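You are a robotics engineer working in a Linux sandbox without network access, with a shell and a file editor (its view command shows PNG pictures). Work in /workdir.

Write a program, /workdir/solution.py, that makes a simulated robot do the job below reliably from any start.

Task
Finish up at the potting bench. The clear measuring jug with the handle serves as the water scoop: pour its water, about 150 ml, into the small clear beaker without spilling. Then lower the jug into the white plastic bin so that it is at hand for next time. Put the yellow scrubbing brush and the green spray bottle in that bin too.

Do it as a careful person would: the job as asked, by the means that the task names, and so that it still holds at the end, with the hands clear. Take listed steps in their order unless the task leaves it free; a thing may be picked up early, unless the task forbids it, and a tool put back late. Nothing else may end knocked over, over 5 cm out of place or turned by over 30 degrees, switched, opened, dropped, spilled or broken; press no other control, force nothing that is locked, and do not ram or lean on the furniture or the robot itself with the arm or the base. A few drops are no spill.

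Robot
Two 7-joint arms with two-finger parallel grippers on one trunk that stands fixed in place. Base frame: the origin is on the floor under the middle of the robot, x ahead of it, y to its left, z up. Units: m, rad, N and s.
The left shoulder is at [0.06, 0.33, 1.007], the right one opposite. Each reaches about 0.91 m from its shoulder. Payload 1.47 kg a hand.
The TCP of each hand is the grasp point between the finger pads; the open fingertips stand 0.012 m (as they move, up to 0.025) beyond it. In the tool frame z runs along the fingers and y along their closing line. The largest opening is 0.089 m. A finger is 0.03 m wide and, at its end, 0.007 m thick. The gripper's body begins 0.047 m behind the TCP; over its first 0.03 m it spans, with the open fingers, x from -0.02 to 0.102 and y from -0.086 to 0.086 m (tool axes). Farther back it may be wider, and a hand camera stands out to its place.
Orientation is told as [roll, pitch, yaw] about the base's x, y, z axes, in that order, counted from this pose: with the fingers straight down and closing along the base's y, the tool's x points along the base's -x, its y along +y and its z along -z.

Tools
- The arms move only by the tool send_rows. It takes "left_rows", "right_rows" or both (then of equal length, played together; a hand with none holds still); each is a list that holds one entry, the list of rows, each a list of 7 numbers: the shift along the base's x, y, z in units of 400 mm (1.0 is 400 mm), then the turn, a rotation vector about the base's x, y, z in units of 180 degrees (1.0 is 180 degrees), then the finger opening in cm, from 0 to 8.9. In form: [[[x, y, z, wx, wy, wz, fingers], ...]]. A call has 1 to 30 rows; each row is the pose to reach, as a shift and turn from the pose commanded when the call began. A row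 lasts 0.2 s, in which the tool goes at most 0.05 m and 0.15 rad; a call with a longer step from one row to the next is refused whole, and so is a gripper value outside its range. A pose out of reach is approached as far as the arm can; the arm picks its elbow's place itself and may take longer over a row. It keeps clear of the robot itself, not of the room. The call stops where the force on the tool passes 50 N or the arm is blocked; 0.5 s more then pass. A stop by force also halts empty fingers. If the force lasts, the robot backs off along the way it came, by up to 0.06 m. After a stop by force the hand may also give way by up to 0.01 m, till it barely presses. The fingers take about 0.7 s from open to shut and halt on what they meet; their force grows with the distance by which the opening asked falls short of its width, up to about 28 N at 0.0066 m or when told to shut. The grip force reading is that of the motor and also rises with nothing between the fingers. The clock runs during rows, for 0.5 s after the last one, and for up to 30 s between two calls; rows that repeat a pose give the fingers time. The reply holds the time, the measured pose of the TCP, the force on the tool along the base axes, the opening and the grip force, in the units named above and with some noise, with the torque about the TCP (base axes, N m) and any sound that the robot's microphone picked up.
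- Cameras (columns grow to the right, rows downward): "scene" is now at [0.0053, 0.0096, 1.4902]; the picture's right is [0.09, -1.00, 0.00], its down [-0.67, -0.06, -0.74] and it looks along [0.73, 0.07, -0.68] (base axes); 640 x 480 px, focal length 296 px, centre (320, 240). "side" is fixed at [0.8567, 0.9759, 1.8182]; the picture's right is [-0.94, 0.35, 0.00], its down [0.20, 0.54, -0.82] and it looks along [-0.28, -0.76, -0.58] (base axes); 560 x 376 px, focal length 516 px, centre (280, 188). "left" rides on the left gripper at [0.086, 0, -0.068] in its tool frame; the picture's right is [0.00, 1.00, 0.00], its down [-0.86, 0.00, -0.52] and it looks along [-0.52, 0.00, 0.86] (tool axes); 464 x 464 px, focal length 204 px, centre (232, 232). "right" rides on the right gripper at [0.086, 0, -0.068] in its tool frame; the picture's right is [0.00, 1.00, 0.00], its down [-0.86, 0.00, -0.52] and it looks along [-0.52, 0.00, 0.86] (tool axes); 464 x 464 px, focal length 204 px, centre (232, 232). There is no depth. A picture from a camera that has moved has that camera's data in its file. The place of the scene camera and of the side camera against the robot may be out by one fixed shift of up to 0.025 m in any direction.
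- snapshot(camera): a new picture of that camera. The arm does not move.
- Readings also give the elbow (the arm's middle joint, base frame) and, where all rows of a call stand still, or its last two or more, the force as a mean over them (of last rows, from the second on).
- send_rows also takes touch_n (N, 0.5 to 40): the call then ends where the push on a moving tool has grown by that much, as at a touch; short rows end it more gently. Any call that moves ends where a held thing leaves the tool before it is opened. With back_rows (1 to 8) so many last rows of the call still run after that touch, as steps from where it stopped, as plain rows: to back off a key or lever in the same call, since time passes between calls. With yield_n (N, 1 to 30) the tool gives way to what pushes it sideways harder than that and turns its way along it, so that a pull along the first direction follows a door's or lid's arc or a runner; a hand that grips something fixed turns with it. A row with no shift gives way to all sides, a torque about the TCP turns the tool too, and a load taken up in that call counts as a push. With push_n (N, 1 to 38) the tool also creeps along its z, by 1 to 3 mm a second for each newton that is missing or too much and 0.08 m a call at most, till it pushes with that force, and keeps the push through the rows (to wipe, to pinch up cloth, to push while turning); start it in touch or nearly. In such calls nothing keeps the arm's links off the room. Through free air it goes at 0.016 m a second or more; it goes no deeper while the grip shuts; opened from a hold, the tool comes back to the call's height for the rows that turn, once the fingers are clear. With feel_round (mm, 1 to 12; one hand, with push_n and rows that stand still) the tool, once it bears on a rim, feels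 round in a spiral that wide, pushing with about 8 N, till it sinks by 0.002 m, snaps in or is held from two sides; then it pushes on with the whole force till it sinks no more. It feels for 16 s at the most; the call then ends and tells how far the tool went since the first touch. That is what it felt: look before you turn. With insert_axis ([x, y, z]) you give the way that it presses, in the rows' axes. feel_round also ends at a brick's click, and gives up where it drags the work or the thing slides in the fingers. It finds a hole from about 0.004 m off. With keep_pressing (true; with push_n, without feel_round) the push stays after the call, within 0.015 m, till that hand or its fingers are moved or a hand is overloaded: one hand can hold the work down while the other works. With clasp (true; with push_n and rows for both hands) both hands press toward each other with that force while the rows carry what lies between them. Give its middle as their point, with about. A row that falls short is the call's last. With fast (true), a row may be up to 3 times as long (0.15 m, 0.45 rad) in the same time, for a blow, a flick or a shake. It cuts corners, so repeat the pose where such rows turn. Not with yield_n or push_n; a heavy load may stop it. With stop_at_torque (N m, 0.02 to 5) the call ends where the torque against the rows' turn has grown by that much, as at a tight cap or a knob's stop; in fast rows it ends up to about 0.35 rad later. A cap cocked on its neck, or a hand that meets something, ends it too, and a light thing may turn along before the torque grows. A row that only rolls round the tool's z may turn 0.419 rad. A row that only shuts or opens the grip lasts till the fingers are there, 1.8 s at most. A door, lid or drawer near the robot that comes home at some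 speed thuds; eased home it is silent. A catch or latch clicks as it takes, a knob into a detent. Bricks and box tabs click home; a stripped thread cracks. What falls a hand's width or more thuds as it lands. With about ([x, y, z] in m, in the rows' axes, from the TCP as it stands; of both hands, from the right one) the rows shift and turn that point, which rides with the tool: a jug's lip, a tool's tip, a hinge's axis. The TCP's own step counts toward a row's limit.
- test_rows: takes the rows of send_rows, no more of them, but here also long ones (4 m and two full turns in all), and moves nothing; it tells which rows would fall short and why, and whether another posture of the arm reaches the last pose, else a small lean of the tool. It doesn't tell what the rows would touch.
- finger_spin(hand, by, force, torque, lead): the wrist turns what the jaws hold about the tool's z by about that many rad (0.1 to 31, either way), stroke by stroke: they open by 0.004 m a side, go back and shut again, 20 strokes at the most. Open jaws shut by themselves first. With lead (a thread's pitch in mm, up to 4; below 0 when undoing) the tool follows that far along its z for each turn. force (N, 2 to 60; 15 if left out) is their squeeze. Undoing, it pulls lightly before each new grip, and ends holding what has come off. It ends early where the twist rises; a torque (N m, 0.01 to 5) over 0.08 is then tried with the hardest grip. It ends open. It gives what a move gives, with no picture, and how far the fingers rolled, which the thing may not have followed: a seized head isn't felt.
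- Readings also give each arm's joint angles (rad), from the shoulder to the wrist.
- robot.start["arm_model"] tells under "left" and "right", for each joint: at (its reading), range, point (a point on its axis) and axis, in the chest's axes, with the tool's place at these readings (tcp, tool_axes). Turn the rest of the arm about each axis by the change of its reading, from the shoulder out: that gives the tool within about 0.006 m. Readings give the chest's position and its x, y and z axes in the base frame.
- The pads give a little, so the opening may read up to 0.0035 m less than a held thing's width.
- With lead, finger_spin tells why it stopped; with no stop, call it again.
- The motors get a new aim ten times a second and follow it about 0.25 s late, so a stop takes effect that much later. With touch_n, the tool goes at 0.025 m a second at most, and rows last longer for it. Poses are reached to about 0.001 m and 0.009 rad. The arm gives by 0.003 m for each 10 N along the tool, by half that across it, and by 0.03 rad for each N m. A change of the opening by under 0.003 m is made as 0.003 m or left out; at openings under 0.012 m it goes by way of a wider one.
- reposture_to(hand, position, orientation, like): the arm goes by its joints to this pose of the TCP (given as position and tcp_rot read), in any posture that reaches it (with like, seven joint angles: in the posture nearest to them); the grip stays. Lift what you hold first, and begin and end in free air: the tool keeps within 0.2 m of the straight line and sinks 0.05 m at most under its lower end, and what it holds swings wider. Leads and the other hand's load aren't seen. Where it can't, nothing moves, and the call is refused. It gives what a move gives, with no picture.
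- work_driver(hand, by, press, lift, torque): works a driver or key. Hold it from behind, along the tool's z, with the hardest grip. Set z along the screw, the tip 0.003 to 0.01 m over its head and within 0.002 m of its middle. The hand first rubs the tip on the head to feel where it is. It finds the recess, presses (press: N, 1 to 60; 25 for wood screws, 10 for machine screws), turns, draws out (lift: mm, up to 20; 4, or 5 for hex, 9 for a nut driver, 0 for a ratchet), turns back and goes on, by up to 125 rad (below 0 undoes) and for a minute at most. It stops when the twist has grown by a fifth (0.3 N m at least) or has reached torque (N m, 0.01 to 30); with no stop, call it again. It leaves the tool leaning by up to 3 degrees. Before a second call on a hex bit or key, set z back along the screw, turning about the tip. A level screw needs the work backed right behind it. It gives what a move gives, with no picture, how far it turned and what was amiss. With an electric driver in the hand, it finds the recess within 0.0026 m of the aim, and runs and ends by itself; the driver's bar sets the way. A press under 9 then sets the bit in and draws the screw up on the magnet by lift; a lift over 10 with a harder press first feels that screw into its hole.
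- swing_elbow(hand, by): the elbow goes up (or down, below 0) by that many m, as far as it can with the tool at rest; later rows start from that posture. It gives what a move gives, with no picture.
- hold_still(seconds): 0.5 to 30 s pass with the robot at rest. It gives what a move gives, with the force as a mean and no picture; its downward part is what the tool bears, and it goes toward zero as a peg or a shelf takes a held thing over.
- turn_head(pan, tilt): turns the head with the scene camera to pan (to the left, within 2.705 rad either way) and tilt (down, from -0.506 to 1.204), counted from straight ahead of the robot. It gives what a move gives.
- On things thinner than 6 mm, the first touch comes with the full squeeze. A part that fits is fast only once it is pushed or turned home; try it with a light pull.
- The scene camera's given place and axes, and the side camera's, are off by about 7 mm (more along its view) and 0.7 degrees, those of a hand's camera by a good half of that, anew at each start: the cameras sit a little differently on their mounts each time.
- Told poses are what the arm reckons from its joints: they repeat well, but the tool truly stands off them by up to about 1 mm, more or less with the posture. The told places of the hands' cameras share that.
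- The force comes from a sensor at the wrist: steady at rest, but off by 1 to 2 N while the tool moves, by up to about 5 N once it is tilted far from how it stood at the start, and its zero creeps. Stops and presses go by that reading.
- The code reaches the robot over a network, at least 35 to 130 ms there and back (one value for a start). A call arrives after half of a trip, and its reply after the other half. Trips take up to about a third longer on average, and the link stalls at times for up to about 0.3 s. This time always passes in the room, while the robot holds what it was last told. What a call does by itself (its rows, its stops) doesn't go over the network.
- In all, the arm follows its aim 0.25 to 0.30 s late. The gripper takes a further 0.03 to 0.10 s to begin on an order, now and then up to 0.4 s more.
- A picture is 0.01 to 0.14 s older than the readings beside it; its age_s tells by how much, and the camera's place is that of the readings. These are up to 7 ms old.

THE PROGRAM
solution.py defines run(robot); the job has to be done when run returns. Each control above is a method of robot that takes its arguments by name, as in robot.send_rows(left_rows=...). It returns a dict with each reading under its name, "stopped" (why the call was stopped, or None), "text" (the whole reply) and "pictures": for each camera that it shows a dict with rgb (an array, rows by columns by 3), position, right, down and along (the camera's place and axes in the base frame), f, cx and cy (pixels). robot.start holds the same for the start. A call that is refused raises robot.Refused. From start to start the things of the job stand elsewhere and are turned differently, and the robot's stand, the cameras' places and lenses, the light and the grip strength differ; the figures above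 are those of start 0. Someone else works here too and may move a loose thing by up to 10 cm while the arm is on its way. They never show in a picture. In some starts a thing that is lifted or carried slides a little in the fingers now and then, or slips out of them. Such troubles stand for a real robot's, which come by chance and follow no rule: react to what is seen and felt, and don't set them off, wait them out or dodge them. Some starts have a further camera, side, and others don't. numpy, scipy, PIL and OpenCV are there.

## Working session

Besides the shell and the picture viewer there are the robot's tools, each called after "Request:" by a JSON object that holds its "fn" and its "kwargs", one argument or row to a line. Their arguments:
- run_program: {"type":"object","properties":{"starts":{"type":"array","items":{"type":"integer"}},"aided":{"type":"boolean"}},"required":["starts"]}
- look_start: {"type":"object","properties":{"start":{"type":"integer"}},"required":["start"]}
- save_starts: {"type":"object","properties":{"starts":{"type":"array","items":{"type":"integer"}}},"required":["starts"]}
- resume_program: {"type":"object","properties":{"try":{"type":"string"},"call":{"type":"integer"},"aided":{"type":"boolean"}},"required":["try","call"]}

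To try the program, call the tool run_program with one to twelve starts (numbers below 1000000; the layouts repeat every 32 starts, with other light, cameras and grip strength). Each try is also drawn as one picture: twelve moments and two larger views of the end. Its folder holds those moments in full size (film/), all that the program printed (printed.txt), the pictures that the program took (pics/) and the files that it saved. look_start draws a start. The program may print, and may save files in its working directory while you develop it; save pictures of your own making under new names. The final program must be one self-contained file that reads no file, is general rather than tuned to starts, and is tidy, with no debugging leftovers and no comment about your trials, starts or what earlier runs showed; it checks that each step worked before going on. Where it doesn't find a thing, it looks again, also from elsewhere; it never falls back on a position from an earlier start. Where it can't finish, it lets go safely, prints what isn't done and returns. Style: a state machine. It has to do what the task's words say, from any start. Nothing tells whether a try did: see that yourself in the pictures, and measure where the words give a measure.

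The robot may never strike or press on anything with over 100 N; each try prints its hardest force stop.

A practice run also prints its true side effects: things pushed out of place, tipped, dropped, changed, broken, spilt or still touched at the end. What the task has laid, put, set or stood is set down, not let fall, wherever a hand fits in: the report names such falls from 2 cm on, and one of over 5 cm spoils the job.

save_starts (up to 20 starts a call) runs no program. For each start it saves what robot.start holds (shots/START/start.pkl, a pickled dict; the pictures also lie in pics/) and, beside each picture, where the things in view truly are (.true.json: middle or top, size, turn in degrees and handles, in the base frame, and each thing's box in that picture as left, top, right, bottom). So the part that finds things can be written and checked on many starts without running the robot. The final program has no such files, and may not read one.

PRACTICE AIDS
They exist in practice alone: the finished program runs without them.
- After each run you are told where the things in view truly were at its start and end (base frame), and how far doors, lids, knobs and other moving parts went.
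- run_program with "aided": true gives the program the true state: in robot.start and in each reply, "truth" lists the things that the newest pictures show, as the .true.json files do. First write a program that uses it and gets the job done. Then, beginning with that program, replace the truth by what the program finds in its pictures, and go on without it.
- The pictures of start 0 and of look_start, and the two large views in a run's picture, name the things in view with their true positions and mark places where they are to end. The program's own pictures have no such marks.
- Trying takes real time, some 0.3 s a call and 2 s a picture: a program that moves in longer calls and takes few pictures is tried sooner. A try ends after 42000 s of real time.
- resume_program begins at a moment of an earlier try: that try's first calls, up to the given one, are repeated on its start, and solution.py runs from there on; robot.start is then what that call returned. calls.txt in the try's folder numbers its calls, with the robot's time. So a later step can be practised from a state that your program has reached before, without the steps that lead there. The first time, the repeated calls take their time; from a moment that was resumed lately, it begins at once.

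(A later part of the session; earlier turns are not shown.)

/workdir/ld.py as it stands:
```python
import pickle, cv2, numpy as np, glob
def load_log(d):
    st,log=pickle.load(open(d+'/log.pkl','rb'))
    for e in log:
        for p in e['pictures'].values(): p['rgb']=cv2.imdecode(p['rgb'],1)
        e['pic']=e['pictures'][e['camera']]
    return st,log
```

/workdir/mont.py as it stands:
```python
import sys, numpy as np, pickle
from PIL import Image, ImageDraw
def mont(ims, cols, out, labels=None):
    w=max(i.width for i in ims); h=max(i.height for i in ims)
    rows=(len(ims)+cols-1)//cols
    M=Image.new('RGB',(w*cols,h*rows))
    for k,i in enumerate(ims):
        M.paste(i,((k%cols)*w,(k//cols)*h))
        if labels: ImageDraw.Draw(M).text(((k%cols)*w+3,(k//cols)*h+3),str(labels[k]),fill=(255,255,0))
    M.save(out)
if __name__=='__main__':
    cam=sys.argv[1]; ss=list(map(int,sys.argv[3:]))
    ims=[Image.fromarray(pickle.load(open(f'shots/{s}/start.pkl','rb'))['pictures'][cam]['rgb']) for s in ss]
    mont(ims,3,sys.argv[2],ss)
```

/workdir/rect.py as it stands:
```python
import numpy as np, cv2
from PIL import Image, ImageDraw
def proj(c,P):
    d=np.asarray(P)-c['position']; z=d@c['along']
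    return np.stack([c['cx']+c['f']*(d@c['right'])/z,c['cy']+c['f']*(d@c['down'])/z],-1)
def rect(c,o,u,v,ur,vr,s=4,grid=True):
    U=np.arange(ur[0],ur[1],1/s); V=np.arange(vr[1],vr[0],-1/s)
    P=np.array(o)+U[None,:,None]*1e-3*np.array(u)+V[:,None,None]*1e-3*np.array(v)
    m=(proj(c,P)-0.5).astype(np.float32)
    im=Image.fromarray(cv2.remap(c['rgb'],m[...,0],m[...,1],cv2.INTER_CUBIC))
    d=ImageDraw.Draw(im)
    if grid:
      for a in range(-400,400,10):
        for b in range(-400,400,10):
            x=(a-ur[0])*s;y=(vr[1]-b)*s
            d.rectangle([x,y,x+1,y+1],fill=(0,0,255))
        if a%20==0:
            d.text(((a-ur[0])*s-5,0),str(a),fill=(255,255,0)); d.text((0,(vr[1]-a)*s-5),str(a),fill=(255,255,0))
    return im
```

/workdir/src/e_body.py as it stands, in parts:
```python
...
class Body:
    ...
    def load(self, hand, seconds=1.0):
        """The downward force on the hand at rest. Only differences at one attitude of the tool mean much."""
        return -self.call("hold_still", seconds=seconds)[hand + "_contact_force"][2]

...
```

View /workdir/runs/011_start40/film.png

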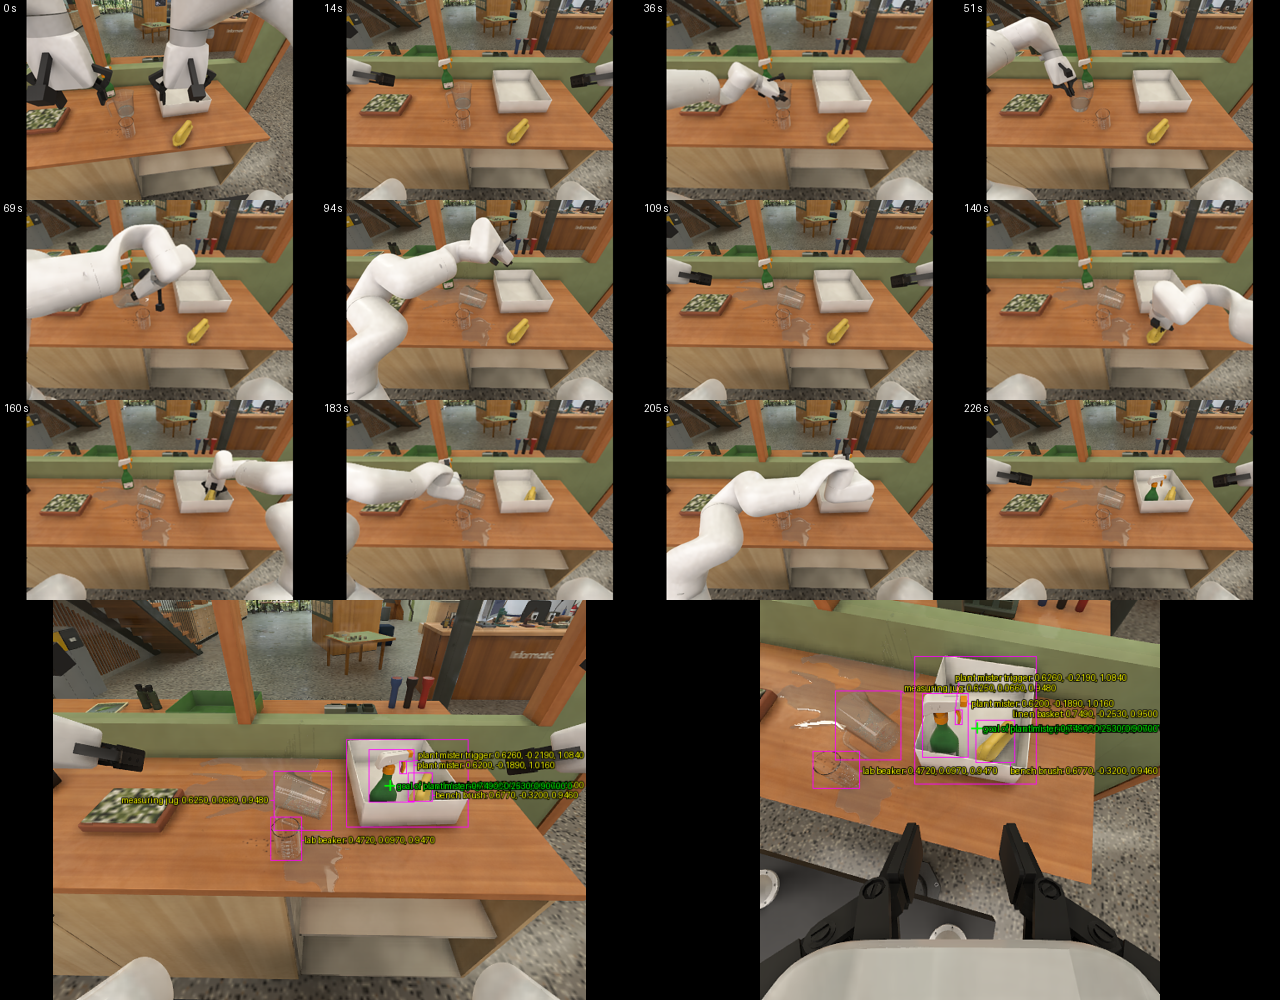

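```bash
cd /workdir && export OMP_NUM_THREADS=1 && cat > trace.py <<'EOF'
import pickle,sys
d=sys.argv[1]; a,b=int(sys.argv[2]),int(sys.argv[3]); h=sys.argv[4] if len(sys.argv)>4 else 'left'
calls=pickle.load(open(f'runs/{d}/calls.pkl','rb'))
for i,c in enumerate(calls[a-1:b],a):
    r=c['reply']; st=[t for t in c['tags'] if t not in('call','send','g','run','picture','look')][:2]
    if c['name']=='snapshot': print(i,'snap',c['args']['camera'],st); continue
    print(i,c['name'],st,r['time_s'],r[h+'_position'],'w',r[h+'_width'],'g',r[h+'_grasp_force'],'F',r.get(h+'_mean force',r[h+'_contact_force']),'M',r[h+'_moment'],(r['stopped'] or '')[:70])
EOF
python3 trace.py 011_start40 14 48; python3 trace.py 011_start38 98 112;  python3 trace.py 011_start35 100 115; python3 - <<'EOF'
import pickle
calls=pickle.load(open('runs/011_start40/calls.pkl','rb'))
print(calls[19]['reply']['text']); print(calls[20]['reply'].keys())
calls=pickle.load(open('runs/011_start38/calls.pkl','rb'))
for c in calls:
    if c['reply'].get('stopped') and 'left the tool' in c['reply']['stopped']: print(c['reply']['text'])
EOF
```

```text
14 send_rows ['follow', 'take'] 32.7 [0.5652, 0.1323, 1.0857] w 0.0437 g 0.1 F [0.5, 0.6, -0.5] M [-0.08, -0.01, -0.08] 
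15 send_rows ['follow', 'take'] 35.9 [0.5756, 0.1073, 1.0311] w 0.0437 g 0.2 F [0.8, 0.6, -0.5] M [-0.08, 0.02, -0.11] 
16 hold_still ['load', 'take'] 37.4 [0.5756, 0.1075, 1.0314] w 0.0437 g 0.0 F [0.76, 0.72, -0.41] M [-0.08, 0.04, -0.13] 
17 send_rows ['set_fingers', 'take'] 38.6 [0.5756, 0.1075, 1.0316] w 0.0088 g 24.6 F [0.61, 0.57, 0.08] M [-0.03, 0.18, -0.11] 
18 hold_still ['set_fingers', 'take'] 39.6 [0.5755, 0.1075, 1.0316] w 0.0088 g 24.0 F [0.42, 0.28, 0.57] M [-0.04, 0.18, -0.09] 
19 snap left ['check_hold', 'take']
20 send_rows ['follow', 'take'] 41.0 [0.5762, 0.1068, 1.0604] w 0.0053 g 23.6 F [1.1, 0.3, -3.7] M [-0.13, 0.18, -0.14] 
21 hold_still ['load', 'take'] 42.6 [0.5759, 0.1069, 1.0609] w 0.0053 g 23.0 F [0.9, 0.42, -3.55] M [-0.09, 0.21, -0.13] 
22 snap left ['check_hold', 'take']
23 send_rows ['follow', 'bring_to_beaker'] 49.0 [0.4909, 0.2396, 1.1209] w 0.0053 g 23.1 F [0.5, -0.3, -4.3] M [0.04, 0.28, -0.06] 
24 hold_still ['load', 'pour'] 50.6 [0.4906, 0.2393, 1.1209] w 0.0053 g 23.4 F [0.53, -0.44, -4.27] M [0.07, 0.28, -0.07] 
25 snap scene ['pour', '<module>']
26 snap right ['pour', '<module>']
27 snap left ['check_hold', 'pour']
28 send_rows ['follow', 'tip'] 53.3 [0.4678, 0.1975, 1.1078] w 0.0046 g 22.5 F [-1.3, -0.7, -3.8] M [-0.09, 0.44, -0.06] 
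29 snap left ['check_hold', 'pour']
30 send_rows ['follow', 'tip'] 56.3 [0.4723, 0.1597, 1.1407] w 0.0032 g 21.5 F [-0.6, 0.1, -2.7] M [-0.09, 0.1, -0.01] 
31 send_rows ['follow', 'tip'] 62.7 [0.4572, 0.1325, 1.1431] w 0.0032 g 22.1 F [-0.8, 0.1, -2.5] M [-0.19, 0.14, -0.04] 
32 send_rows ['follow', 'tip'] 68.8 [0.4415, 0.1064, 1.1401] w 0.0032 g 21.8 F [-0.7, 0.1, -1.9] M [-0.32, 0.23, -0.03] 
33 send_rows ['follow', 'tip'] 71.6 [0.4262, 0.0805, 1.1323] w 0.0032 g 21.1 F [-1.2, 0.4, -2.0] M [-0.33, 0.21, -0.09] 
34 hold_still ['pour', '<module>'] 73.6 [0.4263, 0.0806, 1.1326] w 0.0032 g 21.4 F [-1.1, 0.39, -2.04] M [-0.31, 0.2, -0.08] 
35 send_rows ['follow', 'tip'] 78.3 [0.5273, 0.2558, 1.1488] w 0.0035 g 21.9 F [0.1, -0.9, -3.7] M [0.09, 0.08, -0.05] 
36 hold_still ['load', 'pour'] 79.8 [0.5272, 0.2556, 1.1481] w 0.0035 g 21.3 F [0.36, -0.08, -3.78] M [0.06, 0.09, -0.03] 
37 snap left ['check_hold', 'pour']
38 send_rows ['follow', 'bring'] 94.0 [0.652, -0.1279, 1.1882] w 0.0 g 17.6 F [0.6, 0.6, 0.4] M [0.0, 0.05, -0.08] stopped in row 21 (left hand): the held thing left the tool; the comma
39 snap left ['recover', '<module>']
40 snap scene ['recover', '<module>']
41 snap right ['recover', '<module>']
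42 send_rows ['set_fingers', 'recover'] 95.3 [0.6521, -0.1277, 1.1883] w 0.0441 g 0.0 F [0.56, 0.62, 0.4] M [0.0, 0.06, -0.09] 
43 hold_still ['set_fingers', 'recover'] 96.4 [0.6521, -0.1277, 1.1883] w 0.0441 g 0.0 F [0.57, 0.63, 0.4] M [0.0, 0.05, -0.09] 
44 send_rows ['follow', 'back_away'] 97.6 [0.6362, -0.1111, 1.2331] w 0.0441 g 0.0 F [0.0, 0.4, 0.3] M [0.0, -0.04, -0.03] 
45 send_rows ['follow', 'back_away'] 98.9 [0.6195, -0.0953, 1.2766] w 0.0441 g 0.0 F [0.6, 0.7, 0.2] M [-0.02, 0.03, -0.1] 
46 snap left ['recover', '<module>']
47 reposture_to ['swing', 'swing_to'] 103.2 [0.3293, 0.3002, 1.2902] w 0.0441 g 0.0 F [0.3, 0.7, 1.3] M [0.01, 0.13, -0.06] 
48 reposture_to ['swing', 'swing_to'] 108.7 [0.33, 0.2998, 1.29] w 0.0441 g 0.0 F [-0.1, 0.9, 1.2] M [-0.03, 0.08, -0.07] 
98 send_rows ['set_fingers', 'take'] 187.6 [0.6994, 0.1481, 1.1086] w 0.0242 g 28.0 F [-0.87, 0.66, 1.89] M [0.0, 0.01, -0.02] 
99 hold_still ['set_fingers', 'take'] 188.6 [0.6994, 0.1481, 1.1086] w 0.0242 g 28.0 F [-1.24, 0.8, 2.86] M [-0.04, 0.0, -0.05] 
100 snap left ['check_hold', 'take']
101 send_rows ['follow', 'take'] 190.1 [0.7, 0.1483, 1.1356] w 0.0242 g 27.8 F [-0.3, 0.0, -5.2] M [-0.03, 0.0, -0.01] 
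102 hold_still ['load', 'take'] 191.6 [0.7, 0.1485, 1.1358] w 0.0242 g 27.8 F [-0.3, 0.18, -5.19] M [-0.02, 0.03, 0.0] 
103 snap left ['check_hold', 'take']
104 send_rows ['follow', 'bring'] 193.6 [0.6876, 0.1091, 1.2293] w 0.0 g 20.5 F [-0.4, 0.2, 0.1] M [-0.04, -0.03, -0.02] stopped in row 7 (left hand): the held thing left the tool; the comman
105 snap left ['recover', '<module>']
106 snap scene ['recover', '<module>']
107 snap right ['recover', '<module>']
108 send_rows ['set_fingers', 'recover'] 195.0 [0.6877, 0.1091, 1.2292] w 0.0562 g 0.0 F [-0.3, 0.33, 0.15] M [-0.07, -0.01, -0.03] 
109 hold_still ['set_fingers', 'recover'] 196.0 [0.6877, 0.1091, 1.2292] w 0.0562 g 0.1 F [-0.28, 0.37, 0.14] M [-0.06, -0.01, -0.03] 
110 send_rows ['follow', 'back_away'] 197.2 [0.6613, 0.1099, 1.2716] w 0.0562 g 0.0 F [0.0, 0.4, 0.1] M [-0.07, 0.02, -0.03] 
111 send_rows ['follow', 'back_away'] 198.6 [0.6354, 0.1105, 1.3152] w 0.0562 g 0.0 F [-0.5, 0.4, 0.2] M [-0.06, -0.04, -0.03] 
112 snap left ['recover', '<module>']
100 send_rows ['set_fingers', 'take'] 209.0 [0.7025, 0.1706, 1.1062] w 0.032 g 27.4 F [-0.66, 0.12, -0.54] M [0.03, -0.13, -0.02] 
101 hold_still ['set_fingers', 'take'] 210.0 [0.7025, 0.1706, 1.1062] w 0.032 g 27.8 F [-0.72, 0.25, -0.56] M [0.02, -0.12, -0.03] 
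102 snap left ['check_hold', 'take']
103 send_rows ['follow', 'take'] 211.6 [0.7019, 0.1708, 1.135] w 0.024 g 28.0 F [-0.7, 0.4, -0.4] M [-0.02, -0.08, -0.05] stopped in row 4 (left hand): the held thing left the tool; the comman
104 snap left ['recover', '<module>']
105 snap scene ['recover', '<module>']
106 snap right ['recover', '<module>']
107 snap left ['check_hold', 'recover']
108 send_rows ['follow', 'bring'] 216.1 [0.5668, -0.0807, 1.256] w 0.024 g 28.1 F [-1.0, 1.1, -4.1] M [-0.06, -0.05, -0.1] 
109 snap left ['check_hold', 'bring']
110 snap scene ['bring', '<module>']
111 snap right ['bring', '<module>']
112 snap left ['look_at', 'bring']
113 send_rows ['follow', 'bring'] 218.1 [0.5666, -0.0819, 1.1741] w 0.024 g 27.8 F [-1.2, -0.2, -4.8] M [0.03, -0.08, 0.0] 
114 snap left ['check_hold', 'set_down']
115 send_rows ['follow', 'set_down'] 220.1 [0.5656, -0.0816, 1.1547] w 0.024 g 28.3 F [-1.2, 0.1, -4.7] M [-0.01, -0.08, -0.03] 
time_s: 41.0
left_position: [0.5762, 0.1068, 1.0604]
left_tcp_rot: [-0.115, 0.778, 1.782]
left_contact_force: [1.1, 0.3, -3.7]
left_moment: [-0.13, 0.18, -0.14]
left_width: 0.0053
left_grasp_force: 23.6
left_joint angles: [0.236, -0.024, -0.019, 2.021, 0.883, 0.86, -1.597]
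left_elbow: [0.104, 0.3199, 1.301]
right_position: [0.3003, -0.5799, 1.2799]
right_tcp_rot: [-0.004, 0.901, -2.595]
right_contact_force: [-1.1, -0.7, -1.5]
right_moment: [0.16, -0.24, 0.0]
right_width: 0.0889
right_grasp_force: 0.2
right_joint angles: [-0.841, -0.346, -0.421, 1.712, 0.78, 1.869, -1.58]
right_elbow: [0.0081, -0.3039, 1.2989]
left joints allow a turn about the tool's z of: [1.396, -4.538]
chest position: [0.0, 0.0001, 1.0069]
chest axes: [[1.0, 0.0, -0.0001], [0.0, 1.0, 0.0], [0.0001, 0.0, 1.0]]
head pan, tilt: [0.0, 0.719]
dict_keys(['stopped', 'text', 'time_s', 'left_position', 'left_tcp_rot', 'left_contact_force', 'left_mean force', 'left_moment', 'left_width', 'left_grasp_force', 'left_joint angles', 'left_elbow', 'right_position', 'right_tcp_rot', 'right_contact_force', 'right_mean force', 'right_moment', 'right_width', 'right_grasp_force', 'right_joint angles', 'right_elbow', 'chest position', 'chest axes', 'head pan, tilt', 'truth'])
time_s: 193.6
left_position: [0.6876, 0.1091, 1.2293]
left_tcp_rot: [0.004, 0.703, 3.128]
left_contact_force: [-0.4, 0.2, 0.1]
left_moment: [-0.04, -0.03, -0.02]
left_width: 0.0
left_grasp_force: 20.5
left_joint angles: [0.309, 0.227, 0.124, 1.299, -0.344, 0.981, 0.504]
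left_elbow: [0.1689, 0.2881, 1.2811]
right_position: [0.2999, -0.5801, 1.2804]
right_tcp_rot: [-0.002, 0.899, -2.593]
right_contact_force: [-1.1, -0.3, -0.3]
right_moment: [0.04, -0.11, -0.05]
right_width: 0.0558
right_grasp_force: 0.0
right_joint angles: [-0.834, -0.346, -0.424, 1.71, 0.777, 1.868, -1.578]
right_elbow: [0.007, -0.3039, 1.299]
left joints allow a turn about the tool's z of: [3.665, -2.618]
chest position: [-0.0001, 0.0002, 1.0069]
chest axes: [[1.0, 0.0001, 0.0], [-0.0001, 1.0, 0.0001], [0.0, -0.0001, 1.0]]
head pan, tilt: [0.002, 0.723]
heard: thud
stopped in row 7 (left hand): the held thing left the tool; the commanded pose is now the measured one
```

```bash
cd /workdir && export OMP_NUM_THREADS=1 && python3 - <<'EOF'
from ld import *
from mont import mont
from PIL import Image
ims=[];lab=[]
for s in (33,35,37,40,42,60):
    st,log=load_log(f'runs/011_start{s}')
    ims+=[Image.fromarray(e['pic']['rgb']) for e in log[1:3]]; lab+=[s,s]
mont(ims,4,'v/a.png',lab)
EOF
```

```text
(no output)
```

View /workdir/v/a.png

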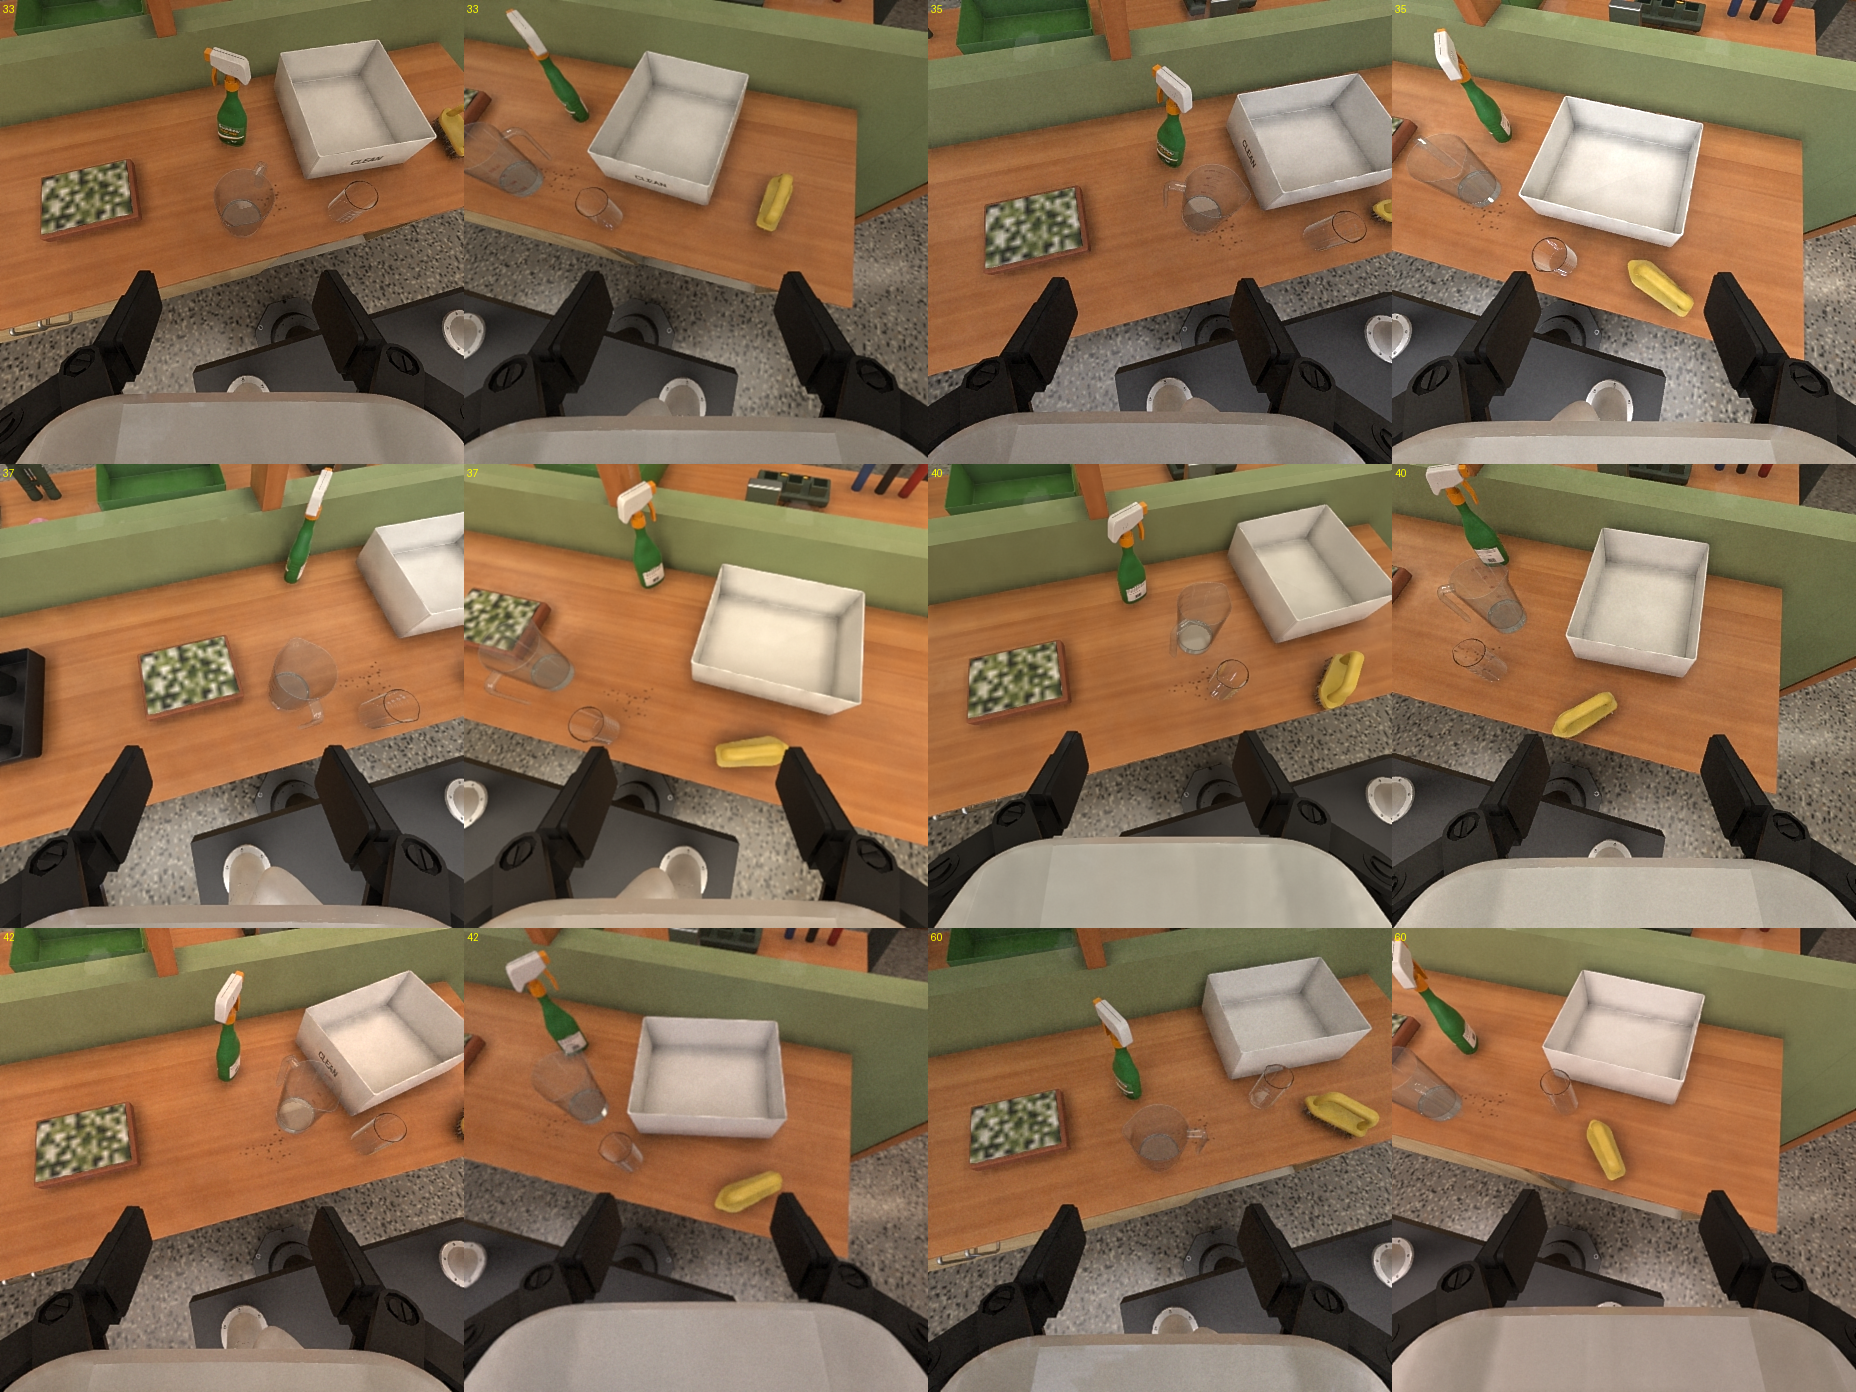

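```bash
cd /workdir && export OMP_NUM_THREADS=1 && cat > seq.py <<'EOF'
from ld import *
from mont import mont
from PIL import Image
import sys
st,log=load_log(f'runs/{sys.argv[1]}'); name=sys.argv[2]
ims=[];lab=[]
for i,e in enumerate(log):
    if e['errand'] and e['errand']['name'] in name and e['camera']==e['errand']['hand']:
        ims.append(Image.fromarray(e['pic']['rgb'])); lab.append(f"{i} {[t for t in e['tags'] if t not in ('call','picture','look','g')][:2]}")
mont(ims[:int(sys.argv[3]) if len(sys.argv)>3 else 16],4,'v/a.png',lab)
EOF
python3 seq.py 011_start60 jug 12
```

```text
(no output)
```

View /workdir/v/a.png

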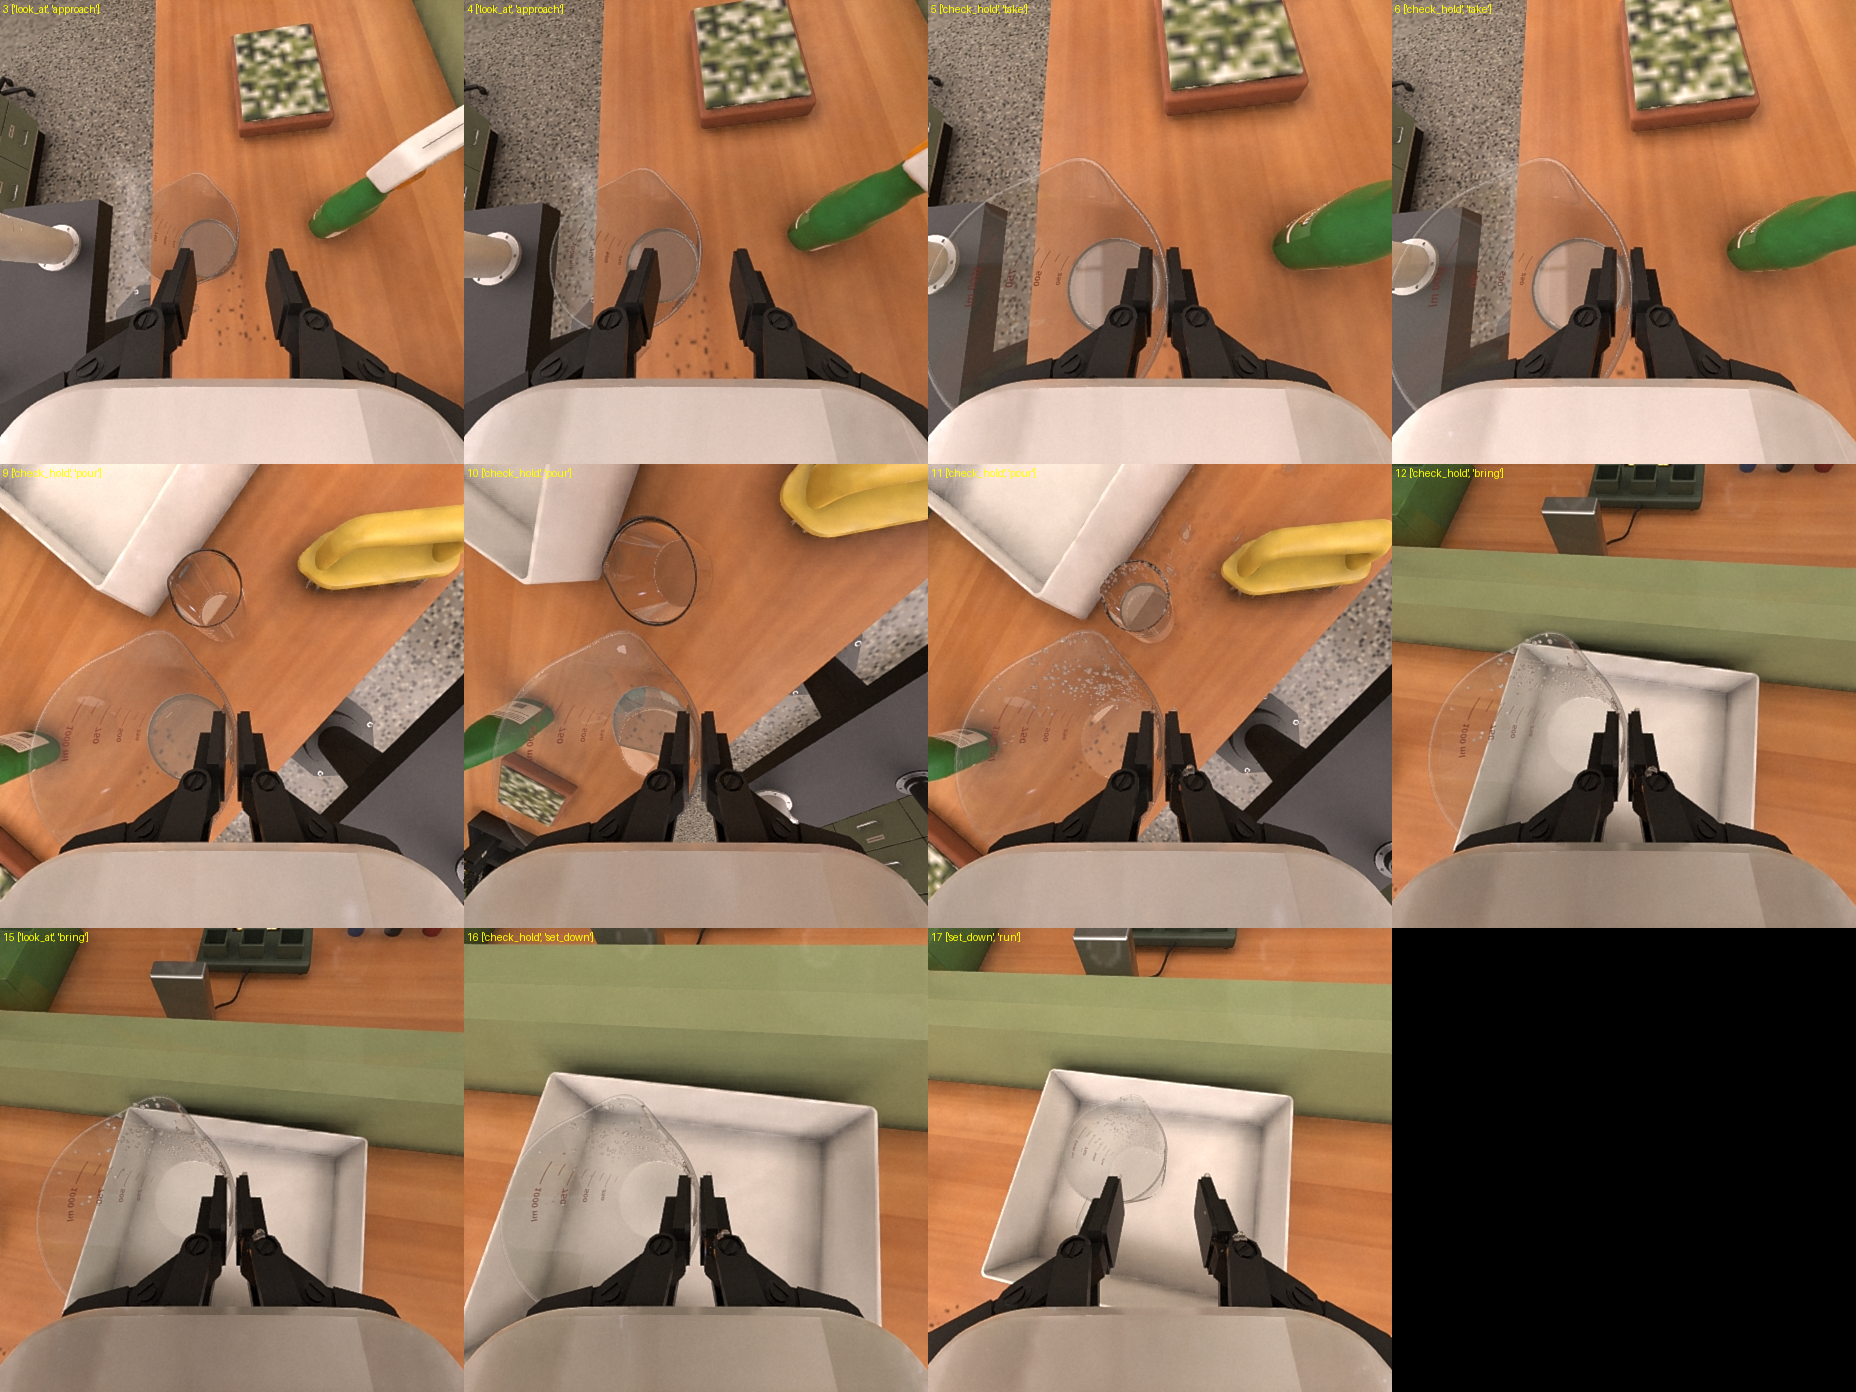

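```bash
cd /workdir && export OMP_NUM_THREADS=1 && cat > after.py <<'EOF'
from ld import *
from mont import mont
from rect import proj
from PIL import Image
import sys,glob
ims=[];lab=[]
for d in sorted(glob.glob(f'runs/{sys.argv[1]}_start*')):
    st,log=load_log(d)
    es=[e for e in log if any(t in('pour','tip_back') for t in e['tags']) and e['errand'] and e['camera']==e['errand']['hand']]
    if not es: continue
    e=es[-1]; b=e['world']['things']['beaker'][:3,3]+(0,0,0.04); u,v=proj(e['pic'],b)
    ims.append(Image.fromarray(e['pic']['rgb']).crop((u-100,v-100,u+100,v+80)).resize((460,414),Image.BICUBIC)); lab.append(d[5:])
mont(ims,4,'v/a.png',lab)
EOF
python3 after.py 011
```

```text
(no output)
```

View /workdir/v/a.png

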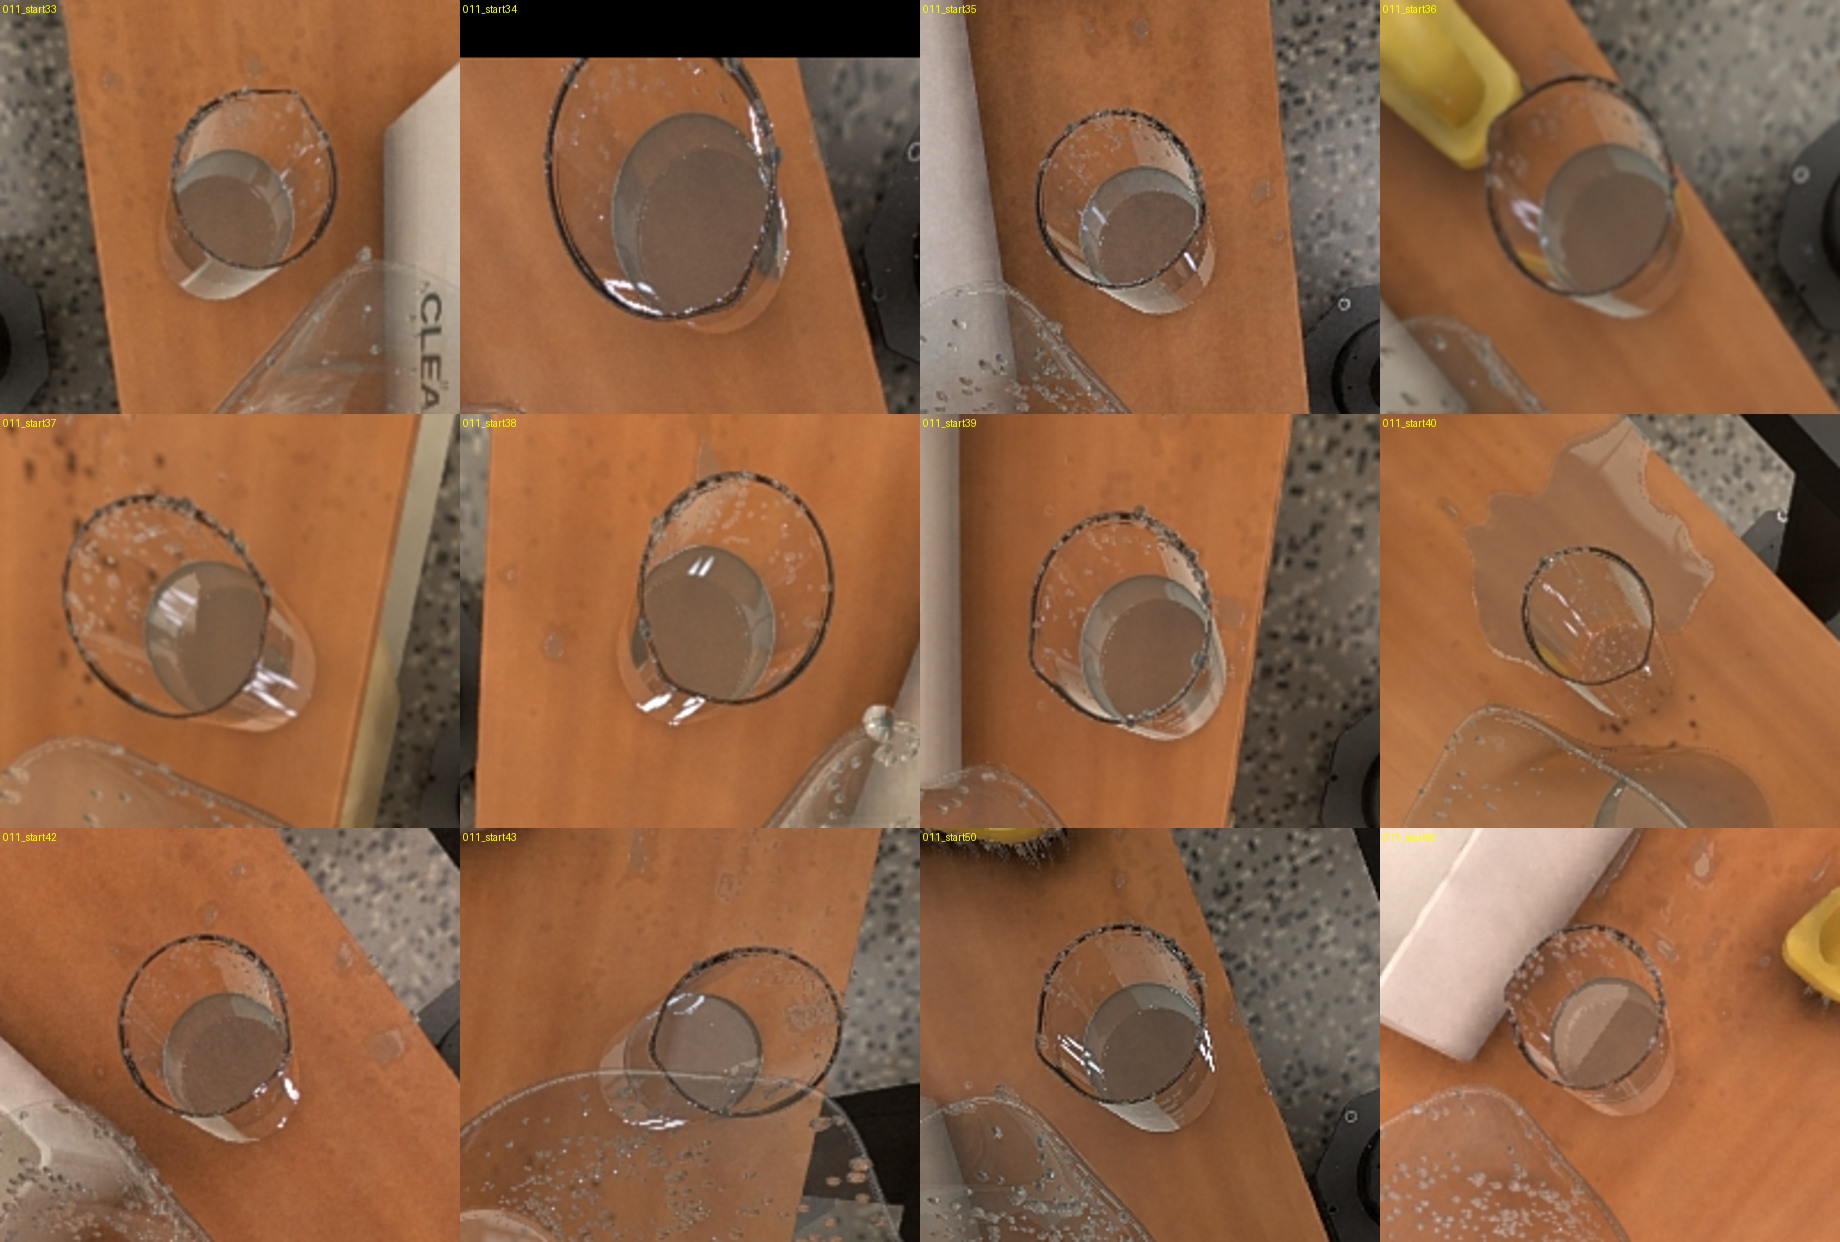

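```bash
cd /workdir && export OMP_NUM_THREADS=1 && python3 - <<'EOF'
from ld import *
from mont import mont
from PIL import Image
ims=[];lab=[]
for s,name in ((42,'brush'),(33,'bottle'),(39,'bottle')):
    st,log=load_log(f'runs/011_start{s}')
    es=[(i,e) for i,e in enumerate(log) if e['errand'] and e['errand']['name']==name and e['camera']==e['errand']['hand']]
    for k in (0,1,3,6):
        i,e=es[k]; ims.append(Image.fromarray(e['pic']['rgb'])); lab.append(f"{s} {i}")
mont(ims,4,'v/a.png',lab)
import pickle
from scipy.spatial.transform import Rotation
for s in range(0,32,3):
    st=pickle.load(open(f'shots/{s}/start.pkl','rb'))
    out=[]
    for h in ('left','right'):
        R=Rotation.from_euler('xyz',st[h+'_tcp_rot']).as_matrix()@np.diag([-1,1,-1]); p=st['pictures'][h]
        out+=[np.round(st[h+'_position'],2),np.round(R.T@(p['position']-st[h+'_position'])*1000,1),np.round(R.T@p['along'],3),p['f'],st[h+'_width']]
    print(s,*out,st['pictures']['scene']['f'])
EOF
```

```text
0 [0.35 0.17 1.26] [ 86.    0.3 -68.1] [-0.516 -0.002  0.857] 203.6 0.0888 [ 0.33 -0.33  1.26] [ 86.7  -0.8 -68.1] [-0.516 -0.001  0.857] 203.6 0.0888 296.5
3 [0.31 0.07 1.27] [ 86.4   0.1 -68.5] [-0.517  0.001  0.856] 203.6 0.0888 [ 0.35 -0.18  1.25] [ 86.9  -1.2 -68.2] [-0.519  0.001  0.855] 203.6 0.0888 272.4
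6 [0.3  0.11 1.27] [ 86.2   0.  -67.9] [-0.516 -0.001  0.856] 203.6 0.0888 [ 0.34 -0.19  1.24] [ 86.4  -0.9 -68.4] [-0.516 -0.     0.857] 203.6 0.0888 240.8
9 [0.38 0.1  1.21] [ 86.1  -0.2 -67.9] [-0.517  0.002  0.856] 203.6 0.0888 [ 0.33 -0.33  1.23] [ 86.8  -1.  -68. ] [-0.518  0.     0.856] 203.6 0.0888 286.3
12 [0.3  0.12 1.27] [ 85.9   0.2 -68.2] [-0.516  0.001  0.857] 203.6 0.0887 [ 0.43 -0.33  1.23] [ 86.8  -0.9 -67.9] [-0.517  0.     0.856] 203.6 0.0887 294.3
15 [0.27 0.17 1.29] [ 86.1   0.2 -68.3] [-0.518  0.     0.856] 203.6 0.0888 [ 0.38 -0.09  1.21] [ 86.8  -1.1 -68.2] [-0.518  0.     0.856] 203.6 0.0888 317.6
18 [0.36 0.15 1.23] [ 86.3   0.4 -67.8] [-0.516 -0.001  0.856] 203.6 0.0888 [ 0.36 -0.16  1.23] [ 86.9  -0.7 -67.9] [-0.516 -0.001  0.856] 203.6 0.0888 263.8
21 [0.33 0.21 1.27] [ 86.3   0.3 -68.1] [-0.518 -0.     0.856] 203.6 0.0889 [ 0.38 -0.11  1.21] [ 87.1  -0.8 -67.9] [-0.518  0.     0.855] 203.6 0.0889 277.9
24 [0.29 0.13 1.27] [ 86.3   0.3 -67.6] [-0.517  0.001  0.856] 203.6 0.0888 [ 0.33 -0.33  1.23] [ 86.8  -0.8 -67.9] [-0.518  0.002  0.855] 203.6 0.0888 287.0
27 [0.3  0.12 1.27] [ 86.1   0.1 -68. ] [-0.518 -0.     0.856] 203.6 0.0888 [ 0.36 -0.16  1.21] [ 86.6  -0.9 -68. ] [-0.518  0.     0.855] 203.6 0.0888 245.8
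30 [0.37 0.14 1.25] [ 86.    0.2 -68.3] [-0.517  0.001  0.856] 203.6 0.0889 [ 0.37 -0.13  1.21] [ 87.   -1.  -67.9] [-0.516  0.001  0.857] 203.6 0.0889 253.1
```

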